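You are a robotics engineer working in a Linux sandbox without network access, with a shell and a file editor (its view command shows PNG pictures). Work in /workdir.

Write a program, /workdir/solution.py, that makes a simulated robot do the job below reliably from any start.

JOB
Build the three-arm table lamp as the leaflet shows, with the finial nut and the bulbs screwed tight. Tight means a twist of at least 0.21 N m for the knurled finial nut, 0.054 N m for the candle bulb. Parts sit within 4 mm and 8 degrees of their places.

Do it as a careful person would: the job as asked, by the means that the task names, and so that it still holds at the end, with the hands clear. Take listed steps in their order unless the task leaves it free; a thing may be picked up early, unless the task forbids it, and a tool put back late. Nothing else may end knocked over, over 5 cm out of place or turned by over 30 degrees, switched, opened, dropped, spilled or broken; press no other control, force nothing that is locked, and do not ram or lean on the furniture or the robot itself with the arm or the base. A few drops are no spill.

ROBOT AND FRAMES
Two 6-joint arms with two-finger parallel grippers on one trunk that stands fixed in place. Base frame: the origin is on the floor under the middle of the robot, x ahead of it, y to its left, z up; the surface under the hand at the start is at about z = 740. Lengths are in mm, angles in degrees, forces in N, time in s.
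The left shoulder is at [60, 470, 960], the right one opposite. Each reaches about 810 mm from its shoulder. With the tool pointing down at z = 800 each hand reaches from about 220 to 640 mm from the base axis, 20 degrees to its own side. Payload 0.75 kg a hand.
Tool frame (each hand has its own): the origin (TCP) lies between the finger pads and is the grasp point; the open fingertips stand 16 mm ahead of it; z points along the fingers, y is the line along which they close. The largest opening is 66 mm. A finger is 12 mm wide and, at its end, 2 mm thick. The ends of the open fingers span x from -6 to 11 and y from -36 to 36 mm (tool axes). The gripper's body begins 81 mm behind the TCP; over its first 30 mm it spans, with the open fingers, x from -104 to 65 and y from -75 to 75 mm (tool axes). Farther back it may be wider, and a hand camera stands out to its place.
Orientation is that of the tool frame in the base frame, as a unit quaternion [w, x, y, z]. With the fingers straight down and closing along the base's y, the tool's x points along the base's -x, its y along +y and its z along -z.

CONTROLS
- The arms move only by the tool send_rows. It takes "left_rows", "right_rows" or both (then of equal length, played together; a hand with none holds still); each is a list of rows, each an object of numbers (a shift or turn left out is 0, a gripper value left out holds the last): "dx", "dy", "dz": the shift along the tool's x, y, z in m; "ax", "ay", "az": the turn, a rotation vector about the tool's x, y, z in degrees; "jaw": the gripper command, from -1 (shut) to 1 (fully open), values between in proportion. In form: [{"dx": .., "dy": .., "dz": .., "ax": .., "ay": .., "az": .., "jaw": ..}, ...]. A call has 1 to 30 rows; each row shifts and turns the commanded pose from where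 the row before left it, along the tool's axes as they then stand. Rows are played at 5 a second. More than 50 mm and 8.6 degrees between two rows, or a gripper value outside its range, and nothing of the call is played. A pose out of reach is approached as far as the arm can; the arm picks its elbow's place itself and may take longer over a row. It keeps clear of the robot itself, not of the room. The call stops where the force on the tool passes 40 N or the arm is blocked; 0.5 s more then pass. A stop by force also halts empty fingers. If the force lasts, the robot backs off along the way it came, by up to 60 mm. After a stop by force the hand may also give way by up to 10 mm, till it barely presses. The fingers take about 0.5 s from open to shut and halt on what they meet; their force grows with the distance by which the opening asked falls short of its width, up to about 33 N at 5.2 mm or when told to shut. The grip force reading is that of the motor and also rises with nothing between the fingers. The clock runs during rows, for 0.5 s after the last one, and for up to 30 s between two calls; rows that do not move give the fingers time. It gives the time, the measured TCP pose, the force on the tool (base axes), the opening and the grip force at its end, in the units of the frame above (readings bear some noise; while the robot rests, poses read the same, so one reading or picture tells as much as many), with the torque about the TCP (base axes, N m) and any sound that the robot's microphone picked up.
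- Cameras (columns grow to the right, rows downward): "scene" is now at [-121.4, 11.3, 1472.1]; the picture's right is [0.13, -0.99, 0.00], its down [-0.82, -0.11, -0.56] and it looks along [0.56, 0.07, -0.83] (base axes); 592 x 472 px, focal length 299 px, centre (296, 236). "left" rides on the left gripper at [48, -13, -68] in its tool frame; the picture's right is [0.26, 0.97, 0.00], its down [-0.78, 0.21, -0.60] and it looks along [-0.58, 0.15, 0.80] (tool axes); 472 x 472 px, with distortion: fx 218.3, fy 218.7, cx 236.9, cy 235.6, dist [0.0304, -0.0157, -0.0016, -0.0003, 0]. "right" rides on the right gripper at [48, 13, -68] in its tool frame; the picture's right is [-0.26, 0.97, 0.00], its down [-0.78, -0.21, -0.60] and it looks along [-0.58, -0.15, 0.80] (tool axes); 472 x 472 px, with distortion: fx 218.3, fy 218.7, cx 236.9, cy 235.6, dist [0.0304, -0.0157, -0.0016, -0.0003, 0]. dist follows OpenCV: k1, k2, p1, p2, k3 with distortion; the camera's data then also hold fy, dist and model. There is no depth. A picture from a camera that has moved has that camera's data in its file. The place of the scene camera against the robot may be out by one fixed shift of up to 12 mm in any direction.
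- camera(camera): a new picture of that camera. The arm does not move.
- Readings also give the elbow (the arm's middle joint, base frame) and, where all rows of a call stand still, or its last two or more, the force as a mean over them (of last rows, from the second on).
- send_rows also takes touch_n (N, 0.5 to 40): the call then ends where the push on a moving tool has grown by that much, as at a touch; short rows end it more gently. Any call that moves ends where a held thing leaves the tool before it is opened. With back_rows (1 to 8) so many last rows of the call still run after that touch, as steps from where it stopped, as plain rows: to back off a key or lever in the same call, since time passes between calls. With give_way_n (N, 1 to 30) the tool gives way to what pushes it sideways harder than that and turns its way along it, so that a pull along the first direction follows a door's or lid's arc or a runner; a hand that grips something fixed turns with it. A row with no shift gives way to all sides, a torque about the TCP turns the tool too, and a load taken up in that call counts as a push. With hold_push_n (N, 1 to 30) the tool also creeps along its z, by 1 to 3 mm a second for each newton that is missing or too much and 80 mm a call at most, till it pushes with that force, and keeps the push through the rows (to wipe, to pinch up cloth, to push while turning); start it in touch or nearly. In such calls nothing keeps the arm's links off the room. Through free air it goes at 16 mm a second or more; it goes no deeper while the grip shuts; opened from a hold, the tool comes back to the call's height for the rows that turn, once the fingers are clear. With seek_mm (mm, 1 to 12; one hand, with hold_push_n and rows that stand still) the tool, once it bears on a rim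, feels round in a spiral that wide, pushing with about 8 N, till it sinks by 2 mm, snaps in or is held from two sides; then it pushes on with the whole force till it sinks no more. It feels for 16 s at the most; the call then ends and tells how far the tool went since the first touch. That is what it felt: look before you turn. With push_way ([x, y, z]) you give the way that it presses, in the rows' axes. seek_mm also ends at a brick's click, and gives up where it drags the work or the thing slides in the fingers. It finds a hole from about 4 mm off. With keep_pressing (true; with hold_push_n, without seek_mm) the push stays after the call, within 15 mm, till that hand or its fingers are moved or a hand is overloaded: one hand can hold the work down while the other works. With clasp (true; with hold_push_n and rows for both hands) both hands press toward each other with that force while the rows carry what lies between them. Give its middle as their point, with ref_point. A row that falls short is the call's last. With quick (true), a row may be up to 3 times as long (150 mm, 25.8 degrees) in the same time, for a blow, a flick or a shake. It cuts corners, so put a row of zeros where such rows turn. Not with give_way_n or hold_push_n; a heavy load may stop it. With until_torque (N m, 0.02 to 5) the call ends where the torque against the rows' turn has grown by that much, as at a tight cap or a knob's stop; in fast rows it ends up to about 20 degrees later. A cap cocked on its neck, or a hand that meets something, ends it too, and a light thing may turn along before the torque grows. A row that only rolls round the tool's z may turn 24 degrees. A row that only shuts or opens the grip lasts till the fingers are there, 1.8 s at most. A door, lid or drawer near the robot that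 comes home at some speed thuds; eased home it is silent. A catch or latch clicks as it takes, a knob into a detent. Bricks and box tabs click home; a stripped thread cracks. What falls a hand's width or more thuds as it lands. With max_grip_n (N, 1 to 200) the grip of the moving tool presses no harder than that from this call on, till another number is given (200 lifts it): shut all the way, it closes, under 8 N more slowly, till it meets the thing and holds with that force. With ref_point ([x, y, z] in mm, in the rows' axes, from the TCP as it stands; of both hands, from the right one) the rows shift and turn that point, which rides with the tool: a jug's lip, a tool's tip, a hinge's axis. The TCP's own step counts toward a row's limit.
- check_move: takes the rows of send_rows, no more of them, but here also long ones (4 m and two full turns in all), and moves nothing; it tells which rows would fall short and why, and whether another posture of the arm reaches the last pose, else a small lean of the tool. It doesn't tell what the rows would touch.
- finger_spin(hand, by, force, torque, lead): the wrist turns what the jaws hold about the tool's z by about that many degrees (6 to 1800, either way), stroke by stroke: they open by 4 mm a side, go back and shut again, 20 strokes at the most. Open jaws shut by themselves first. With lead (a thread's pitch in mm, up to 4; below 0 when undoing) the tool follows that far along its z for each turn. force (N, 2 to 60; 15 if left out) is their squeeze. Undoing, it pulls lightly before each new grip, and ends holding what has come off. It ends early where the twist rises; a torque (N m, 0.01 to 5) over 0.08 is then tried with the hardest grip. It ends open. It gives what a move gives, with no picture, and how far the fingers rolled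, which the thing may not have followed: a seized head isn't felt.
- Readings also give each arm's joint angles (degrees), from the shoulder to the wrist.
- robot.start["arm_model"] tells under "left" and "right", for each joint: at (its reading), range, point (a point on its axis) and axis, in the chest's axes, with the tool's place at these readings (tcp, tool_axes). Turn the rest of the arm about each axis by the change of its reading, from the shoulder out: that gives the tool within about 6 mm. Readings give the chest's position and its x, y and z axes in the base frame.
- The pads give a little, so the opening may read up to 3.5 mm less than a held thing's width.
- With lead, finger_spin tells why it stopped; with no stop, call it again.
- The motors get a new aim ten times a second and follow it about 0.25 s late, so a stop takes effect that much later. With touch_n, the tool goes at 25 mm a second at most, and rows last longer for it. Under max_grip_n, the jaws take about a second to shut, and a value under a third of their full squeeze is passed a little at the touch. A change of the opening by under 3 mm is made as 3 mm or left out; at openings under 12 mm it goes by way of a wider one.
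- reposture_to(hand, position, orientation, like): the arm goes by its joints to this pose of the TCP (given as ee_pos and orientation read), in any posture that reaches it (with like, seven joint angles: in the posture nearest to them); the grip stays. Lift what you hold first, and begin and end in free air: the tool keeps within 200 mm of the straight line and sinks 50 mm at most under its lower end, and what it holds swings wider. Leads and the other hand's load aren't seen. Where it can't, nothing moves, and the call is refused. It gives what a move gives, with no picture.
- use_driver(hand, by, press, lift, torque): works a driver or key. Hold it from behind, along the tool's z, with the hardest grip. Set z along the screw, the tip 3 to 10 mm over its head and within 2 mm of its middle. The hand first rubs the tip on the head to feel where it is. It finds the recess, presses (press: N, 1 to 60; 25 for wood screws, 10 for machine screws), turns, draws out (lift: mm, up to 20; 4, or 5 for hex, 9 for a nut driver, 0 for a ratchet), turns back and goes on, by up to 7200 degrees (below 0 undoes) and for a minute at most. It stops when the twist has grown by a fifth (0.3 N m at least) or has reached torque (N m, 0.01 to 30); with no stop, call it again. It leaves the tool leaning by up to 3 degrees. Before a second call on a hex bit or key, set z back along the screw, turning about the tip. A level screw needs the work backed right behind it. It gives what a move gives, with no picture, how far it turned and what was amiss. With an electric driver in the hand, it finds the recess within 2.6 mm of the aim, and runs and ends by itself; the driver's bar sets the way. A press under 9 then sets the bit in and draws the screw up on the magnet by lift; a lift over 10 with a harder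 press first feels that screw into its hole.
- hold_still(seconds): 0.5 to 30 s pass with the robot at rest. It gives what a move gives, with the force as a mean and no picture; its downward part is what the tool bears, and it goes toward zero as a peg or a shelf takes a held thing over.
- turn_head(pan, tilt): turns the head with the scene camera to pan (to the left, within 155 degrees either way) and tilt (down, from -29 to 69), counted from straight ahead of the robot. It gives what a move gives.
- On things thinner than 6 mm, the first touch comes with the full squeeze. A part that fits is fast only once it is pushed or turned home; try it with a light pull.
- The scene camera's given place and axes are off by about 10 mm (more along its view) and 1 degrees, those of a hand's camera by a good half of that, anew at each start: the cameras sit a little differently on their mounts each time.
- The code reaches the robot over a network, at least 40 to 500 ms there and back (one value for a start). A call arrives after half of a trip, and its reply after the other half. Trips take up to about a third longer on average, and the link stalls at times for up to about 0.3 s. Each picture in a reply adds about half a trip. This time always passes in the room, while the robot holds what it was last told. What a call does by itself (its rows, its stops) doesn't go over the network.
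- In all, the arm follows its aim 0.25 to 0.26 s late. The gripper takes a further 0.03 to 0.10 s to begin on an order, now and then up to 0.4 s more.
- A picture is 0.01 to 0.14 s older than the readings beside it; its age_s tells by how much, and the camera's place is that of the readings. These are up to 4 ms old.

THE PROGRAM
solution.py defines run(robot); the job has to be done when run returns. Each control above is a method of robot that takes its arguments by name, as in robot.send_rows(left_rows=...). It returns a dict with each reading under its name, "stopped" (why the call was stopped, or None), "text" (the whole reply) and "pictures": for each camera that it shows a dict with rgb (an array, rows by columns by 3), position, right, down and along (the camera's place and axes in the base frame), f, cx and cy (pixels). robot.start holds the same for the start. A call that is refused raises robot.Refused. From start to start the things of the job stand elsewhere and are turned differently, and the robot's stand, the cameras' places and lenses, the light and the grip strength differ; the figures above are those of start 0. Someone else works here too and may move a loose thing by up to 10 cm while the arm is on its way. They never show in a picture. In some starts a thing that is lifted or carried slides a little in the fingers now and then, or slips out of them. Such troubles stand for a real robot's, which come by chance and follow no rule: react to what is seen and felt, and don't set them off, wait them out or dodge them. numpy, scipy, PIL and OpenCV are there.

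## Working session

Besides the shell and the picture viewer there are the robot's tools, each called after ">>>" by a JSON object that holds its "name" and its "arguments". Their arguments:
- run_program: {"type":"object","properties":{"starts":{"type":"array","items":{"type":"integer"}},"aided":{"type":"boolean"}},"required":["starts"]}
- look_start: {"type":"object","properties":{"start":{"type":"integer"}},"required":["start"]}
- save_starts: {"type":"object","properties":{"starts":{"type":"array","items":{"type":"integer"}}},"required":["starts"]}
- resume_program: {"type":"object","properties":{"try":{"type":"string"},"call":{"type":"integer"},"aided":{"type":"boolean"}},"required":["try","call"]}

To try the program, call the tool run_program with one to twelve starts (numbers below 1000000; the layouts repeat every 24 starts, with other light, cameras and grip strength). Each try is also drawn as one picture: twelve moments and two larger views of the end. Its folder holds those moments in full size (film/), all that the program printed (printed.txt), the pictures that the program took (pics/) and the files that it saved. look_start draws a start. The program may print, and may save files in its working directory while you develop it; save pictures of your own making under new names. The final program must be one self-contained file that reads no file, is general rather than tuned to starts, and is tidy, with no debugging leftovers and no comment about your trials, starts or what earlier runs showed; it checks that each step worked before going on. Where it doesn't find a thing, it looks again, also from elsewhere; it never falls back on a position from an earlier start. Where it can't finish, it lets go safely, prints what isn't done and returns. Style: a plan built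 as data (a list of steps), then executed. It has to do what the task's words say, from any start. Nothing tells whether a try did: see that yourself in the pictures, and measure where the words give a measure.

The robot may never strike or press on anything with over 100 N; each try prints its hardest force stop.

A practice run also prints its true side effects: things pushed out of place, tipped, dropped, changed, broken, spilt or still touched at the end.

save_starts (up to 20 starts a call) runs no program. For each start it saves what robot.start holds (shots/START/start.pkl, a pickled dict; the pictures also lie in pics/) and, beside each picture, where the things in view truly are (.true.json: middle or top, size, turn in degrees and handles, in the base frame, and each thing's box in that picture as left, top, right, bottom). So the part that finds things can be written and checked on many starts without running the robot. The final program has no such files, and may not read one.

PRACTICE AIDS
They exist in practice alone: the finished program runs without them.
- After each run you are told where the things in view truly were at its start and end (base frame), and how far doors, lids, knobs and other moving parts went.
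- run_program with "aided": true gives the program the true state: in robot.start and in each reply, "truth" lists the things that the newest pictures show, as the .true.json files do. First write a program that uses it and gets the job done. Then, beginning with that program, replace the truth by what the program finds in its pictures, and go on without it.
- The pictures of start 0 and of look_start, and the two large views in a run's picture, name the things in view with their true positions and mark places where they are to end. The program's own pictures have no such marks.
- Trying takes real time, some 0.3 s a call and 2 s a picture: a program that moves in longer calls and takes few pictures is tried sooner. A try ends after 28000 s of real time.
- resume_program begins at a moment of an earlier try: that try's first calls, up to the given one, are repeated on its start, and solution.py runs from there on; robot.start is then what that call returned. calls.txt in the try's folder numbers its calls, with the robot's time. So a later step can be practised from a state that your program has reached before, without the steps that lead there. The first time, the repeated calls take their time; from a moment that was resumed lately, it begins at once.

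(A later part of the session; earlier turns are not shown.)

```bash
cd /workdir/dev; ls; wc -l src/*; cat src/00_head* src/10_geometry* src/20_arm*
```

```text
a.png
a10.png
a21.png
a23.png
a5.png
a6.png
b.png
ba0.pkl
ba1.pkl
ba1.txt
ba2.pkl
ba2.txt
build.py
c.png
cal0.pkl
cal_006_start0.pkl
cal_007_start0.pkl
cal_007_start10.pkl
cal_007_start13.pkl
cal_007_start14.pkl
cal_007_start19.pkl
cal_007_start20.pkl
cal_007_start21.pkl
cal_007_start23.pkl
cal_007_start3.pkl
cal_007_start5.pkl
cal_007_start6.pkl
cal_007_start9.pkl
d1.png
d1.txt
d2.png
d2.txt
dry.py
e1.py
e2.py
ed.py
exp
found_0.pkl
found_10.pkl
found_13.pkl
found_14.pkl
found_19.pkl
found_20.pkl
found_21.pkl
found_23.pkl
found_3.pkl
found_5.pkl
found_6.pkl
found_9.pkl
harness.py
ins.py
last.py
lg.sh
lib.py
m0.png
m1.png
mkrooms.py
o1.txt
o2.txt
old
poses.pkl
refine.py
room_0.pkl
room_10.pkl
room_13.pkl
room_14.pkl
room_19.pkl
room_20.pkl
room_21.pkl
room_23.pkl
room_3.pkl
room_5.pkl
room_6.pkl
room_9.pkl
sam.pkl
seq.pkl
src
src_041
src_045
src_049
src_050
src_old
state_b.pkl
state_c.pkl
state_d.pkl
state_e.pkl
state_f.pkl
state_g.pkl
state_h.pkl
state_j.pkl
state_k.pkl
state_l.pkl
state_m.pkl
state_n.pkl
state_o.pkl
state_p.pkl
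state_q.pkl
state_r.pkl
state_s.pkl
state_t.pkl
state_u.pkl
state_v.pkl
state_w.pkl
state_x.pkl
state_y.pkl
t1.py
t10.py
t11.py
t2.py
t3.py
t4.py
t5.py
t6.py
t7.py
t8.py
t9.py
tr.sh
tr_006_start0.pkl
tr_006_start1.pkl
tr_006_start2.pkl
tr_007_start0.pkl
tr_007_start14.pkl
tr_007_start3.pkl
tr_007_start5.pkl
tw.sh
v.py
v2.py
why.py
why2.py
wrap.py
    21 src/00_head.py
    67 src/10_geometry.py
    85 src/20_arm.py
   273 src/25_shapes.py
    87 src/30_view.py
   119 src/35_calibrate.py
   163 src/40_fit.py
   153 src/42_find.py
   144 src/45_room.py
   142 src/50_hand.py
   166 src/55_grasp.py
   288 src/60_planner.py
   551 src/70_job.py
  2259 total
"""Builds the three-arm table lamp.  Lengths are in mm, angles in degrees, poses are 4x4 matrices."""
import functools
import itertools
import math
from collections import Counter
from dataclasses import dataclass, replace

import cv2
import numpy as np
from scipy import ndimage
from scipy.spatial import ConvexHull, cKDTree
from scipy.spatial.transform import Rotation

cv2.setNumThreads(1)
X, Y, Z = 0, 1, 2
UP = np.array([0.0, 0.0, 1.0])


class Trouble(Exception):
    """A step did not work as meant."""


# ------------------------------------------------------------------ geometry

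def spin(axis, degrees):
    """The pose (or poses) turned about one of the axes."""
    angle = np.radians(degrees)
    T = np.tile(np.eye(4), np.shape(angle) + (1, 1))
    i, j = (axis + 1) % 3, (axis + 2) % 3
    T[..., i, i] = T[..., j, j] = np.cos(angle)
    T[..., j, i], T[..., i, j] = np.sin(angle), -np.sin(angle)
    return T


def shift(x, y=None, z=None):
    """The pose (or poses) shifted by a vector, or by three numbers."""
    vector = np.asarray(x, float) if y is None else np.stack(np.broadcast_arrays(x, y, z), -1)
    T = np.tile(np.eye(4), vector.shape[:-1] + (1, 1))
    T[..., :3, 3] = vector
    return T


def turned_about(centre, degrees):
    """The motion (or motions) about the upright line through a point."""
    return shift(centre) @ spin(Z, degrees) @ shift(-centre)


def from_step(step):
    """The pose for six numbers: a shift and a rotation vector."""
    step = np.asarray(step, float)
    T = shift(step[..., :3])
    T[..., :3, :3] = Rotation.from_rotvec(step[..., 3:].reshape(-1, 3), degrees=True).as_matrix().reshape(T[..., :3, :3].shape)
    return T


def to_step(T):
    return np.concatenate([T[..., :3, 3], Rotation.from_matrix(T[..., :3, :3]).as_rotvec(degrees=True)], -1)


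def inverse(T):
    return np.linalg.inv(T)


def carried(T, points):
    """Points of a frame, as seen from outside it."""
    return np.asarray(points, float) @ np.swapaxes(T[..., :3, :3], -1, -2) + (
        T[..., None, :3, 3] if np.ndim(points) > 1 else T[..., :3, 3])


def length(vector):
    return np.linalg.norm(vector, axis=-1)


def unit(vector):
    return np.asarray(vector, float) / np.maximum(length(vector), 1e-9)[..., None]


def angle_between(a, b):
    return np.degrees(np.arccos(np.clip(np.sum(unit(a) * unit(b), -1), -1, 1)))


def bearing(vector):
    return np.degrees(np.arctan2(vector[..., Y], vector[..., X]))


def wrapped(degrees, period=360.0):
    return (degrees + period / 2) % period - period / 2


# ------------------------------------------------------------------ the arms

UPPER_ARM, FOREARM, HAND, CRANK = 305.94, 300.0, 199.7, 11.31
JOINT_RANGE = np.array([[-100, -70, 22, -150, 12, -168], [110, 66, 170, 150, 121, 168]], float)
FLANGE_TO_TOOL = shift(HAND, 0, 0) @ spin(Y, 90)

# A finger's cross sections in the tool frame: z, x from and to, y from and to beyond half the opening.
FINGER = np.array([[16.3, -1.5, 8.4, 0, 2.1], [0, -6.5, 12, 1, 7.5], [-20, -13.8, 16.2, 3.1, 17.4],
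                   [-40, -21.6, 21, 5.4, 24.2], [-50, -26, 28.5, 6, 25.5], [-80, -28, 29, 6, 27]])


def finger_walls(upper, lower):
    """The planes round the finger between two cross sections, as normals and offsets."""
    slope = (upper - lower)[1:] / (upper[0] - lower[0])
    normals = np.array([[-1, 0, slope[0]], [1, 0, -slope[1]], [0, -1, slope[2]], [0, 1, -slope[3]], UP, -UP])
    offsets = np.r_[upper[1:] * [-1, 1, -1, 1] + normals[:4, Z] * upper[0], upper[0], -lower[0]]
    return normals, offsets


FINGER_WALLS = [finger_walls(*pair) for pair in zip(FINGER, FINGER[1:])]


class Arm:
    """One arm's kinematics.  The motors' readings are off; `errors` holds what the calibration found."""

    # Spread of the errors: six joint offsets, the camera's shift and turn, the arm's shift and lean on its stand.
    SPREAD = np.array([2, 0.5, 0.5, 4, 4, 4, 6, 6, 6, 0.35, 0.35, 0.35, 2.5, 2.5, 2.5, 0.35, 0.35])

    def __init__(self, side):
        self.side = side
        mirror = 1 if side == "right" else -1
        self.shoulder = np.array([60.0, -470.0 * mirror, 960.0])
        self.signs = np.array([mirror, 1, 1, mirror, 1, mirror])
        self.given_mount = shift(47.6, 12.7 * mirror, -67.6) @ spin(Z, 15 * mirror) @ spin(Y, -36.8) @ spin(Z, 90)
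        self.errors, self.balance = np.zeros(len(self.SPREAD)), np.ones(3, np.float32)
        self.level = np.eye(4)

    def links(self, joints):
        """Frames of the shoulder, elbow, wrist and tool at these joint angles."""
        a = np.moveaxis(np.asarray(joints, float) * self.signs, -1, 0)
        shoulder = shift(self.shoulder) @ spin(Z, a[0]) @ spin(Y, a[1] + CRANK)
        elbow = shoulder @ shift(0, 0, UPPER_ARM) @ spin(Y, a[2] - CRANK - 90)
        wrist = elbow @ shift(FOREARM, 0, 0) @ spin(X, a[3])
        return shoulder, elbow, wrist, wrist @ spin(Y, a[4]) @ spin(X, a[5]) @ FLANGE_TO_TOOL

    def forward(self, joints):
        return self.links(joints)[3]

    def backward(self, T):
        """Joint angles for tool poses, wrist bent downward; NaN where they are out of reach."""
        wrist = T[..., :3, 3] - HAND * T[..., :3, Z] - self.shoulder
        span = length(wrist)
        with np.errstate(invalid="ignore"):
            rise = np.degrees(np.arccos((UPPER_ARM ** 2 + span ** 2 - FOREARM ** 2) / (2 * UPPER_ARM * span)))
            bend = np.degrees(np.arccos((UPPER_ARM ** 2 + FOREARM ** 2 - span ** 2) / (2 * UPPER_ARM * FOREARM)))
        q1, q2, q3 = bearing(wrist), angle_between(wrist, UP) - rise - CRANK, 180 - bend + CRANK
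        M = spin(Y, 90 - q2 - q3) @ spin(Z, -q1) @ T @ spin(Y, -90)
        q4, q6 = np.arctan2(M[..., 1, 0], -M[..., 2, 0]), np.arctan2(M[..., 0, 1], M[..., 0, 2])
        q5 = np.arccos(np.clip(M[..., 0, 0], -1, 1))
        return np.stack([q1, q2, q3, *np.degrees([q4, q5, q6])], -1) * self.signs

    def stand(self, errors):
        """Takes poses from where the arm believes them to where they are."""
        lean = spin(X, errors[..., 15]) @ spin(Y, errors[..., 16])
        return self.level @ shift(self.shoulder + errors[..., 12:15]) @ lean @ shift(-self.shoulder)

    def tool(self, joints):
        """Where the tool truly is at these readings."""
        return self.stand(self.errors) @ self.forward(joints + self.errors[:6])

    def joints_for(self, T):
        """The readings at which the tool truly has these poses; NaN beyond the joints' range."""
        joints = self.backward(inverse(self.stand(self.errors)) @ T) - self.errors[:6]
        fits = ((joints >= JOINT_RANGE[0]) & (joints <= JOINT_RANGE[1])).all(-1)
        return np.where(fits[..., None], joints, np.nan)

    def mount(self, errors):
        """The camera's pose in the tool frame."""
        askew = spin(X, errors[..., 9]) @ spin(Y, errors[..., 10]) @ spin(Z, errors[..., 11])
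        return shift(errors[..., 6:9]) @ self.given_mount @ askew

    def camera(self, joints, errors):
        return self.stand(errors) @ self.forward(joints + errors[..., :6]) @ self.mount(errors)
```

```bash
cd /workdir/dev; cat src/25_shapes* src/30_view* src/35_calibrate*
```

```text
# ------------------------------------------------------------------ shapes of the parts

NOTHING, BRASS, BLUE, PINK, WHITE, BLACK, STEEL, WOOD, FELT, CLOTH, STUFFS = range(11)
MAT_TOP, TABLE_TOP = 749.0, 740.0
HOLE, SOCKET = 18.0, 82.0       # from the rod to an arm's peg, and from there to its socket
WORK_SPACE = (190, -600), (810, 660)


class Lathe:
    """A turned body about z.  Its outline is a list of (radius, height), from the bottom round the outside."""

    def __init__(self, stuff, outline, at=(0, 0, 0)):
        self.stuff, self.outline, self.at = stuff, np.array(outline, float), np.array(at, float)
        self.low = self.outline[:, 1].min() - 1
        corners = np.round((self.outline - [0, self.low]) * 4 * 16 - 8).astype(np.int32)
        self.section = np.zeros(tuple(corners.max(0)[::-1] // 16 + 4), np.uint8)
        cv2.fillPoly(self.section, [corners], 1, shift=4)
        self.filled = np.maximum.accumulate(self.section[:, ::-1], 1)[:, ::-1]
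        self.runs = np.roll(self.outline, -1, 0) - self.outline
        self.sharp = angle_between(self.runs, np.roll(self.runs, 1, 0)) > 40

    def cell(self, points):
        points = points - self.at
        return (np.clip((points[..., Z] - self.low) * 4, 0, self.section.shape[0] - 1).astype(int),
                np.minimum(np.hypot(points[..., X], points[..., Y]) * 4, self.section.shape[1] - 1).astype(int))

    def holds(self, points):
        return self.section[self.cell(points)] > 0

    def wraps(self, points):
        return self.filled[self.cell(points)] > 0

    def along_outline(self, spacing):
        """Radius, height and the outline's direction at evenly spaced places."""
        reach = np.r_[0, np.cumsum(length(self.runs))]
        at = np.arange(spacing / 2, reach[-1], spacing)
        run = np.searchsorted(reach, at) - 1
        way = unit(self.runs)[run]
        return *(self.outline[run] + way * (at - reach[run])[:, None]).T, way

    def ring(self, radius, height, angle):
        return np.stack(np.broadcast_arrays(radius * np.cos(angle), radius * np.sin(angle), height), -1) + self.at

    def edges(self, eye, spacing):
        """Points on the lines that may show from this eye, and the lines' directions."""
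        eye = eye - self.at
        radius, height, way = self.along_outline(spacing)
        with np.errstate(all="ignore"):
            grazing = (radius + way[:, 0] * (eye[Z] - height) / way[:, 1]) / np.hypot(eye[X], eye[Y])
        rim = (np.abs(grazing) < 1) & (radius > 0.5)
        lines = []
        for side in (-1, 1):
            angle = math.atan2(eye[Y], eye[X]) + side * np.arccos(grazing[rim])
            lines.append((self.ring(radius[rim], height[rim], angle), self.ring(*way[rim].T, angle) - self.at))
        for k in np.flatnonzero(self.outline[:, 0] > 0):
            radius, height = self.outline[k]
            angle = np.linspace(0, 2 * np.pi, max(10, int(2 * np.pi * radius / spacing)), endpoint=False)
            if not self.sharp[k]:
                outward = eye[X] * np.cos(angle) + eye[Y] * np.sin(angle) - radius
                before, after = (outward * run[1] - (eye[Z] - height) * run[0] for run in self.runs[[k - 1, k]])
                angle = angle[before * after < 0]
            lines.append((self.ring(radius, height, angle), self.ring(1, 0, angle + np.pi / 2) - self.at))
        return lines

    def skin(self, spacing):
        radius, height, _ = self.along_outline(spacing)
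        return np.vstack([self.ring(r, h, np.linspace(0, 2 * np.pi, int(2 * np.pi * r / spacing) + 1, endpoint=False))
                          for r, h in [*zip(radius, height), *self.outline[self.sharp]]])


class Block:
    """A box between two corners; of NOTHING, it is a hole in what was listed before it."""

    def __init__(self, stuff, low, high, turn=0.0):
        self.stuff, self.box, self.turn = stuff, np.array([low, high], float), spin(Z, turn)[:3, :3]

    def holds(self, points):
        points = points @ self.turn
        return ((points >= self.box[0]) & (points <= self.box[1])).all(-1)

    wraps = holds

    def edges(self, eye, spacing):
        lines = []
        for axis, one, other in itertools.product(range(3), (0, 1), (0, 1)):
            count = max(3, int((self.box[1, axis] - self.box[0, axis]) / spacing))
            points = np.linspace(*self.box, 2 * count + 1)[1::2]
            points[:, axis - 1], points[:, axis - 2] = self.box[one, axis - 1], self.box[other, axis - 2]
            lines.append((points @ self.turn.T, np.tile(self.turn[:, axis], (count, 1))))
        return lines

    def skin(self, spacing):
        spans = [np.linspace(low, high, int((high - low) / spacing) + 2) for low, high in self.box.T]
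        points = np.stack(np.meshgrid(*spans), -1).reshape(-1, 3)
        return points[((points == self.box[0]) | (points == self.box[1])).any(1)] @ self.turn.T


class Tube:
    """A round bar that is bent in the plane of x and z, along a list of (x, z)."""

    def __init__(self, stuff, radius, bends):
        self.stuff, self.radius, self.bends = stuff, radius, np.insert(np.array(bends, float), Y, 0, 1)
        self.core = self.middle(2.0)[0]

    def middle(self, spacing):
        runs = np.diff(self.bends, axis=0)
        reach = np.r_[0, np.cumsum(length(runs))]
        at = np.arange(spacing / 2, reach[-1], spacing)
        run = np.searchsorted(reach, at) - 1
        return self.bends[run] + unit(runs)[run] * (at - reach[run])[:, None], unit(runs)[run]

    def holds(self, points):
        held = np.abs(points[..., Y]) < self.radius
        near = points[held]
        squares = np.sum(near ** 2, 1)[:, None] - 2 * near @ self.core.T + np.sum(self.core ** 2, 1)
        held[held] = (squares < self.radius ** 2).any(1)
        return held

    wraps = holds

    def edges(self, eye, spacing):
        points, way = self.middle(spacing)
        across = unit(np.cross(way, eye - points)) * self.radius
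        return [(points + across, way), (points - across, way)]

    def skin(self, spacing):
        points, way = self.middle(spacing)
        ways = [np.cross(way, [0, 1, 0]), np.array([0, 1.0, 0])]
        return np.vstack([points + self.radius * (ways[0] * math.cos(a) + ways[1] * math.sin(a))
                          for a in np.arange(8) * np.pi / 4])


class Shape:
    """A part's shape, made of bodies."""

    def __init__(self, *bodies):
        self.bodies = bodies
        self.skin = np.vstack([body.skin(2.5) for body in bodies if body.stuff])
        self.box = np.array([self.skin.min(0) - 0.05, self.skin.max(0) + 0.05])
        self.middle, self.reach = self.box.mean(0), length(self.box[1] - self.box[0]) / 2
        self.stuff = max(bodies, key=lambda body: len(body.skin(4))).stuff

    def stuff_at(self, points):
        stuff = np.zeros(points.shape[:-1], np.uint8)
        for body in self.bodies:
            stuff[body.holds(points)] = body.stuff
        return stuff

    def wraps(self, points):
        """Whether the points lie in the shape or in one of its hollows."""
        return np.any([body.wraps(points) for body in self.bodies if body.stuff], 0)

    def meets(self, eye, targets):
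        """What the lines from the eye through the targets meet first, and at what distance."""
        ways = unit(targets - eye)
        with np.errstate(all="ignore"):
            walls = (self.box[:, None] - eye) / ways
        first, last = np.maximum(walls.min(0).max(1), 0), walls.max(0).min(1)
        stuff, distance = np.zeros(len(ways), np.uint8), np.full(len(ways), np.inf)
        crossing = np.flatnonzero(first < last)
        if len(crossing):
            steps = np.linspace(first[crossing], last[crossing], min(90, int((last - first).max() / 0.9) + 2), axis=1)
            met = self.stuff_at(eye + ways[crossing, None] * steps[..., None])
            hit = (np.arange(len(crossing)), (met > 0).argmax(1))
            stuff[crossing], distance[crossing] = met[hit], np.where(met[hit] > 0, steps[hit], np.inf)
        return stuff, distance

    def edges(self, eye, spacing):
        """The lines that show from this eye: points, the way across each line, and the stuff on either side."""
        points, ways = map(np.vstack, zip(*[line for body in self.bodies for line in body.edges(eye, spacing)]))
        sight = unit(points - eye)
        across = np.cross(sight, ways)
        plain = length(across) > 0.2
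        points, across = points[plain], unit(across[plain])
        stuff, distance = self.meets(eye, np.vstack([points - 0.7 * across, points + 0.7 * across]))
        stuff, behind = stuff.reshape(2, -1).T, distance.reshape(2, -1).T - length(points - eye)[:, None]
        shown = (behind.max(1) > -1.5) & (behind.min(1) < 4) & ((behind.min(1) > -4) | (behind.max(1) > 4))
        return points[shown], across[shown], stuff[shown]


def bored(bore, *outline):
    """An outline closed through a bore of this radius."""
    return [(bore, outline[0][1]), *outline, (bore, outline[-1][1])]


SHAPES = {
    "foot": Shape(Lathe(WHITE, bored(0, (66, 0), (66.1, 16.7), (62, 19), (36, 20))),
                  Lathe(BRASS, bored(0, (36, 20), (34, 24.8), (20.9, 30), (18, 36))),
                  Lathe(STEEL, bored(0, (3.8, 36), (3.8, 159.4), (1.5, 160)))),
    "stem": Shape(Lathe(BRASS, bored(4.2, (16, 0), (17.3, 2.7), (13.9, 6.4), (18.3, 9), (20.2, 13.4), (20.7, 18.8),
                                     (18.3, 24.9), (12.3, 31.1), (14, 33.9), (13.1, 36)))),
    "bead": Shape(Lathe(BLUE, bored(4.2, (10, 0), (13, 1), (16.8, 4.6), (19.3, 9.6), (20.3, 15), (19.3, 20.4),
                                    (16.8, 25.4), (13, 29), (10, 30))),
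                  *[Lathe(BLACK, bored(0, (4.2, z), (4.2, z + 1.5))) for z in (0, 28.5)]),
    "hub": Shape(Lathe(BRASS, bored(4.1, (20.5, 0), (27.7, 5.3), (27.8, 25.2), (25.7, 26))),
                 *[Block(NOTHING, (13.9, -4.1, 4), (22.1, 4.1, 26), turn) for turn in (0, 120, 240)]),
    "arm": Shape(Block(BRASS, (-3.85, -3.85, -19.3), (3.85, 3.85, 0)), Block(BRASS, (-5, -5.5, 0), (11.4, 5.5, 7)),
                 Block(BRASS, (-2.5, -2.5, -20.8), (2.5, 2.5, -19.3)),
                 Tube(BRASS, 3.3, [(11.4, 3.4), (21.2, 3.2), (29.5, -4.5), (35.6, -17.2), (45, -27.2), (61.3, -29.3),
                                   (75, -22.8), (81.4, -10), (82, -2.8)]),
                 Lathe(BRASS, bored(0, (4, -2.9), (15.7, 7.2), (15.7, 10)), (SOCKET, 0, 0)),
                 Lathe(BLACK, [(0, 10), (10.2, 10), (10.1, 44.2), (7.1, 44.2), (7.1, 31), (0, 31)], (SOCKET, 0, 0))),
    "cover": Shape(Lathe(BRASS, bored(4.2, (23.5, 0), (23.5, 7.8), (18.4, 12.2), (10, 13.6), (5, 14)))),
    "nut": Shape(Lathe(BRASS, bored(0, (14.1, 0), (14.1, 11.5), (6.8, 14.5), (9.4, 20.3), (1.5, 32.5)))),
    "pan": Shape(Lathe(BRASS, [(11, 0), (25.6, 0), (29.1, 1.5), (29.1, 11.4), (25.8, 11.4), (25.8, 3.3), (11, 3.3)])),
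    "sleeve": Shape(Lathe(WHITE, bored(11, (14.5, 0), (14.5, 28)))),
    "bulb": Shape(Lathe(STEEL, bored(0, (3, 0), (5.8, 3.2), (6, 14.4))),
                  Lathe(WHITE, bored(0, (9.2, 14.4), (15.8, 28.3), (16.9, 36.3), (16, 45.5), (11.7, 57.4), (5.9, 66.8),
                                     (1.8, 70.4)))),
    "shade": Shape(Lathe(PINK, [(19.3, 0), (21.3, 0), (25.8, 11.9), (27.4, 28), (26.5, 52.2), (29, 67.4), (26.6, 67.4),
                                (24.1, 52.2), (24.9, 28), (23.2, 11.9)])),
    "rack": Shape(Block(WOOD, (-11, -11, 0), (11, 11, 45)), Block(WOOD, (53, -9, 0), (69, 9, 14)),
                  Lathe(WOOD, bored(6.2, (16, 0), (16, 16)), (170.3, 10.2, 0))),
}

# How many of each there are, and the tilts at which they can come to rest.
COUNTS = dict(foot=1, stem=1, bead=1, hub=1, arm=3, cover=1, nut=1, pan=3, sleeve=3, bulb=3, shade=3)
RESTS = dict(foot=[0], stem=[0, 70, 115, 180], bead=[0, 90], hub=[0, 90, 180], arm=[0, 72, -72, 99, -99], cover=[0, 180],
             nut=[0, 115], pan=[0, 180], sleeve=[0, 90], bulb=[0, 72, 100], shade=[0, 88, 180])
RACK_TOP = 796.0


def resting(kind, tilt):
    """The pose of a part that rests at this tilt, with its middle over the origin.  An arm falls sideways."""
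    shape = SHAPES[kind]
    pose = (spin(Y, -4.5) @ spin(X, tilt) if kind == "arm" and tilt else spin(Y, tilt)) @ shift(-shape.middle)
    return shift(0, 0, -carried(pose, shape.skin)[:, Z].min()) @ pose


@dataclass(eq=False)
class Part:
    kind: str
    seat: np.ndarray        # its pose on its host
    host: object = None     # the part it is mounted on, the hand that holds it, or None if it lies loose
    support: float = 0.0    # how well the pictures bore it out when it was found
    lost: bool = False
    fallen: bool = False    # an arm that has to be taken from its side
    twist: float = 0.0      # the most it has been tightened with, in N m
    tight: bool = False

    @property
    def shape(self):
        return SHAPES[self.kind]

    @property
    def pose(self):
        return self.seat if self.host is None else self.host.pose @ self.seat

    @property
    def middle(self):
        return carried(self.pose, self.shape.middle)

    @property
    def skin(self):
        return carried(self.pose, self.shape.skin)

    @property
    def seat_skin(self):
        return carried(self.seat, self.shape.skin[::7])

    def put(self, pose, host):
        self.seat, self.host = pose if host is None else inverse(host.pose) @ pose, host

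    def move(self, motion):
        self.put(motion @ self.pose, self.host)

    def overlaps(self, other):
        """Whether the two could not both be there."""
        if length(self.middle - other.middle) > self.shape.reach + other.shape.reach:
            return False
        return any(np.mean(b.shape.wraps(carried(inverse(b.pose), a.skin[::5]))) > 0.15
                   for a, b in ((self, other), (other, self)))

# ------------------------------------------------------------------ pictures

class View:
    """A picture from a hand's camera, with the arm's readings at that moment."""

    def __init__(self, arm, picture, joints, opening):
        self.arm, self.joints, self.opening = arm, joints, opening
        self.rgb = np.ascontiguousarray(picture["rgb"], np.uint8)
        self.focal = np.array([picture["f"], picture.get("fy", picture["f"])], float)
        self.centre = np.array([picture["cx"], picture["cy"]], float) - 0.5
        self.distortion = np.array(picture.get("dist", np.zeros(5)), float)
        self.size = np.array(self.rgb.shape[1::-1])
        self.place()

    def place(self):
        self.tool = self.arm.tool(self.joints)
        self.camera = self.arm.camera(self.joints, self.arm.errors)
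        self.eye, self.fingers = self.camera[:3, 3], None

    def pixels(self, points):
        """Where points of the room lie in the picture; far outside if they are behind the camera."""
        local = (points - self.eye) @ self.camera[:3, :3]
        x, y = np.moveaxis(local[..., :2] / np.maximum(local[..., 2:], 1e-3), -1, 0)
        k1, k2, p1, p2, _ = self.distortion
        r2 = np.minimum(x * x + y * y, 2.5)
        scale = 1 + k1 * r2 + k2 * r2 * r2
        bent = np.stack([x * scale + 2 * p1 * x * y + p2 * (r2 + 2 * x * x),
                         y * scale + 2 * p2 * x * y + p1 * (r2 + 2 * y * y)], -1)
        return np.where((local[..., 2:] > 5) & (r2[..., None] < 2.5), bent * self.focal + self.centre, -1e3)

    def slopes(self, pixels):
        """The lines of sight through pixels, as x and y per unit of depth in the camera's frame."""
        matrix = np.array([[self.focal[0], 0, self.centre[0]], [0, self.focal[1], self.centre[1]], [0, 0, 1]])
        return cv2.undistortPoints(np.asarray(pixels, float).reshape(-1, 1, 2), matrix, self.distortion)[:, 0]

    def rays(self, pixels):
        slopes = self.slopes(pixels)
        return unit(np.c_[slopes, np.ones(len(slopes))] @ self.camera[:3, :3].T)

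    def hand_distance(self):
        """For every fourth pixel, how far away the hand's own fingers are; infinite where they don't show."""
        if self.fingers is None:
            grid = np.stack(np.meshgrid(*[np.arange(0, size + 3, 4) for size in self.size]), -1)
            rays = self.rays(grid) @ self.tool[:3, :3]
            eye, nearest = carried(inverse(self.tool), self.eye), np.full(len(rays), np.inf)
            for side, (normals, offsets) in itertools.product((1, -1), FINGER_WALLS):
                mirror = np.array([1, side, 1])
                room = offsets + 0.9 - normals @ (eye * mirror - [0, self.opening / 2, 0])
                speed = (rays * mirror) @ normals.T + 1e-12
                first, last = np.where(speed < 0, room / speed, 0).max(1), np.where(speed > 0, room / speed, 1e3).min(1)
                nearest = np.where(first < last, np.minimum(nearest, first), nearest)
            self.fingers = cv2.erode(nearest.reshape(grid.shape[:2]).astype(np.float32), np.ones((2, 2)), anchor=(0, 0))
        return self.fingers

    def shows(self, pixels, distance=np.inf):
        """Whether something at these pixels, so far away, is in the picture and not behind a finger."""
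        inside = ((pixels > 2) & (pixels < self.size - 3)).all(-1)
        cell = np.where(inside[..., None], pixels // 4, 0).astype(int)
        return inside & (self.hand_distance()[cell[..., 1], cell[..., 0]] >= distance)

    def colours(self, pixels):
        """Red, green and blue at a table of pixels."""
        return cv2.remap(self.rgb, pixels.astype(np.float32), None, cv2.INTER_LINEAR) * self.arm.balance


def ramp(value, zero, one):
    return np.clip((value - zero) / (one - zero), 0, 1)


def stuff_map(rgb):
    """For each colour in a table, how well it fits each kind of stuff."""
    hue, saturation, value = np.moveaxis(cv2.cvtColor(rgb / np.float32(255), cv2.COLOR_RGB2HSV), -1, 0)
    red = (hue + 180) % 360 - 180
    yellow = ramp(hue, 28, 36) * ramp(hue, 80, 66)
    fits = np.zeros((STUFFS,) + hue.shape, np.float32)
    fits[FELT] = ramp(hue, 75, 95) * ramp(hue, 170, 158) * ramp(saturation, 0.07, 0.13)
    fits[BRASS] = yellow * np.maximum(ramp(saturation + (hue - 42) * 0.022, 0.56, 0.7), ramp(value, 0.85, 0.95))
    fits[BRASS] = np.maximum(fits[BRASS], 0.8 * ramp(value, 0.82, 0.92) * ramp(hue, 150, 100))
    fits[BLUE] = ramp(hue, 186, 194) * ramp(hue, 240, 225) * ramp(saturation, 0.15, 0.3)
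    fits[PINK] = ramp(red, -50, -35) * ramp(red, 22, 12) * ramp(saturation, 0.08, 0.16) * ramp(value, 0.08, 0.15)
    fits[CLOTH] = ramp(hue, 158, 168) * ramp(hue, 315, 300) * ramp(saturation, 0.15, 0.28)
    fits[WHITE] = ramp(saturation, 0.42, 0.3) * ramp(value, 0.15, 0.28) * np.prod(1 - fits[[FELT, PINK, CLOTH]], 0)
    fits[BLACK] = np.maximum(ramp(value, 0.33, 0.2) * ramp(saturation * value, 0.07, 0.04), ramp(value, 0.2, 0.12))
    fits[STEEL] = ramp(saturation, 0.45, 0.3) * (1 - 0.7 * fits[FELT])
    fits[WOOD] = ramp(hue, 20, 26) * ramp(hue, 48, 42) * ramp(saturation, 0.25, 0.35) * ramp(saturation, 0.85, 0.72)
    return fits

# ------------------------------------------------------------------ calibration

def find_tracks(views):
    """Spots that show in several pictures: rows of (picture, spot, slope x, slope y)."""
    sift, spots = cv2.SIFT_create(700, contrastThreshold=0.01), []
    for view in views:
        own = [other.rgb.max(2) for other in views if other.arm is view.arm]
        fingers = cv2.dilate((np.median(own, 0) < 55).astype(np.uint8), np.ones((11, 11), np.uint8))
        keys, marks = sift.detectAndCompute(cv2.cvtColor(view.rgb, cv2.COLOR_RGB2GRAY), 1 - fingers)
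        spots.append((view.slopes(np.array([key.pt for key in keys]) - 0.25), unit(np.sqrt(marks)).astype(np.float32)))
    parent = {}

    def root(item):
        while parent.setdefault(item, item) != item:
            item = parent[item]
        return item

    for i, j in itertools.combinations(range(len(views)), 2):
        likeness = spots[i][1] @ spots[j][1].T
        best, second = np.argsort(-likeness, 1)[:, :2].T
        own = np.arange(len(best))
        clear = (1 - likeness[own, best] < 0.6 * (1 - likeness[own, second])) & (likeness.argmax(0)[best] == own)
        own, best = own[clear], best[clear]
        if len(own) < 12:
            continue
        _, agree = cv2.findEssentialMat(spots[i][0][own], spots[j][0][best], np.eye(3), cv2.RANSAC, 0.99,
                                        0.8 / views[i].focal[0], 40)
        if agree is not None and agree.sum() >= max(11, len(own) / 3):
            for a, b in np.c_[own, best][agree[:, 0] > 0]:
                parent[root((i, a))] = root((j, b))
    groups = {}
    for item in list(parent):
        groups.setdefault(root(item), []).append(item)
    tracks = [group for group in groups.values() if 3 <= len(group) == len({i for i, _ in group})]
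    return np.array([(i, number, *spots[i][0][k]) for number, track in enumerate(tracks) for i, k in track])


def summed(index, values, count):
    total = np.zeros((count,) + values.shape[1:])
    np.add.at(total, index, values)
    return total


WOBBLE = np.array([0.1, 0.1, 0.1, 0.02, 0.02, 0.02])     # how far a single picture's pose may be off besides


def calibrate(arms, views):
    """Finds the arms' errors from a set of overlapping pictures.  Returns the spots' places in the room."""
    tracks = find_tracks(views)
    shot, spot, seen = tracks[:, 0].astype(int), tracks[:, 1].astype(int), tracks[:, 2:]
    count, size, spots = len(views), len(Arm.SPREAD), spot.max() + 1
    spread = np.r_[np.tile(Arm.SPREAD, len(arms)), np.tile(WOBBLE, count)]
    unknown = np.zeros(len(spread))
    points = None
    for round_ in range(22):
        cameras, chain = np.zeros((count, 4, 4)), np.zeros((count, 6, len(unknown)))
        for i, view in enumerate(views):
            own, wobble = arms.index(view.arm) * size, len(arms) * size + 6 * i
            tried = unknown[own:own + size] + 0.01 * np.vstack([np.zeros(size), np.eye(size)])
            poses = view.arm.camera(view.joints, tried)
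            chain[i, :, own:own + size] = to_step(inverse(poses[0]) @ poses[1:]).T / 0.01
            chain[i, :, wobble:wobble + 6] = np.eye(6)
            cameras[i] = poses[0] @ from_step(unknown[wobble:wobble + 6])
        turns, eyes = cameras[shot, :3, :3], cameras[shot, :3, 3]
        if points is None or round_ in (4, 8):
            rays = unit(np.einsum("nij,nj->ni", turns, np.c_[seen, np.ones(len(seen))]))
            across = np.eye(3) - rays[:, :, None] * rays[:, None]
            normal = summed(spot, across, spots) + 1e-6 * np.eye(3)
            points = np.linalg.solve(normal, summed(spot, across @ eyes[..., None], spots))[..., 0]
            usable = (np.linalg.eigvalsh(normal)[:, 0] > 0.01)[spot]
        local = np.einsum("nji,nj->ni", turns, points[spot] - eyes)
        depth = np.maximum(local[:, 2:], 30)
        miss = (local[:, :2] / depth - seen) * views[0].focal[0]
        tolerance = max(0.35, 10 * 0.7 ** round_)
        weight = usable * (local[:, 2] > 30) / (1 + (length(miss) / tolerance) ** 2) / tolerance ** 2
        by_local = np.concatenate([np.tile(np.eye(2), (len(miss), 1, 1)), -(local[:, :2] / depth)[..., None]], 2)
        by_local *= (views[0].focal[0] / depth)[..., None]
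        by_pose = np.concatenate([-by_local, np.radians(np.cross(by_local, local[:, None]))], 2)
        by_point = by_local @ turns.transpose(0, 2, 1)
        pose_t, point_t = (part.transpose(0, 2, 1) * weight[:, None, None] for part in (by_pose, by_point))
        loose = np.linalg.inv(summed(spot, point_t @ by_point, spots) + 1e-6 * np.eye(3))
        pull = summed(spot, point_t @ miss[..., None], spots)
        link = np.zeros((spots, count, 6, 3))
        link[spot, shot] = pose_t @ by_point
        link = link.reshape(spots, -1, 3)
        eased = link @ loose
        stiffness = -np.tensordot(eased, link, ([0, 2], [0, 2]))
        for i, block in enumerate(summed(shot, pose_t @ by_pose, count)):
            stiffness[6 * i:6 * i + 6, 6 * i:6 * i + 6] += block
        slope = summed(shot, pose_t @ miss[..., None], count).ravel() - (eased @ pull).sum(0)[:, 0]
        chain = chain.reshape(6 * count, -1)
        information = chain.T @ stiffness @ chain + np.diag(spread ** -2.0)
        change = -np.linalg.solve(information, chain.T @ slope + unknown / spread ** 2)
        unknown += change
        points -= (loose @ (pull + ((chain @ change) @ link)[..., None]))[..., 0]
    for k, arm in enumerate(arms):
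        arm.errors = unknown[k * size:(k + 1) * size]
    for view in views:
        view.place()
    return points[np.bincount(spot[usable & (length(miss) < 1)], minlength=spots) >= 3]


def balance_colours(arm, views):
    """Takes out the camera's colour cast, by the green of the mat."""
    pixels = np.vstack([view.rgb[::4, ::4] for view in views if view.arm is arm])
    hue, saturation, value = np.moveaxis(cv2.cvtColor(pixels, cv2.COLOR_RGB2HSV), -1, 0)
    green = np.median(pixels[(hue > 40) & (hue < 80) & (saturation > 35) & (value > 60)], 0)
    arm.balance = (np.array([0.83, 1, 0.82]) * 120 / green).astype(np.float32)


def levelling(points, heights, tolerances):
    """The motion that brings most of the points to their heights; each tolerance leaves out more of the rest."""
    middle = points.mean(0)
    terms, plane = np.c_[np.ones(len(points)), (points - middle)[:, :2]], np.zeros(3)
    for tolerance in tolerances:
        weighted = terms.T / (1 + ((heights - points[:, Z] - terms @ plane) / tolerance) ** 2) ** 2
        plane = np.linalg.solve(weighted @ terms + np.diag([0, 1e3, 1e3]), weighted @ (heights - points[:, Z]))
    return shift(middle) @ from_step([0, 0, plane[0], *np.degrees([plane[2], -plane[1]]), 0]) @ shift(-middle)
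```

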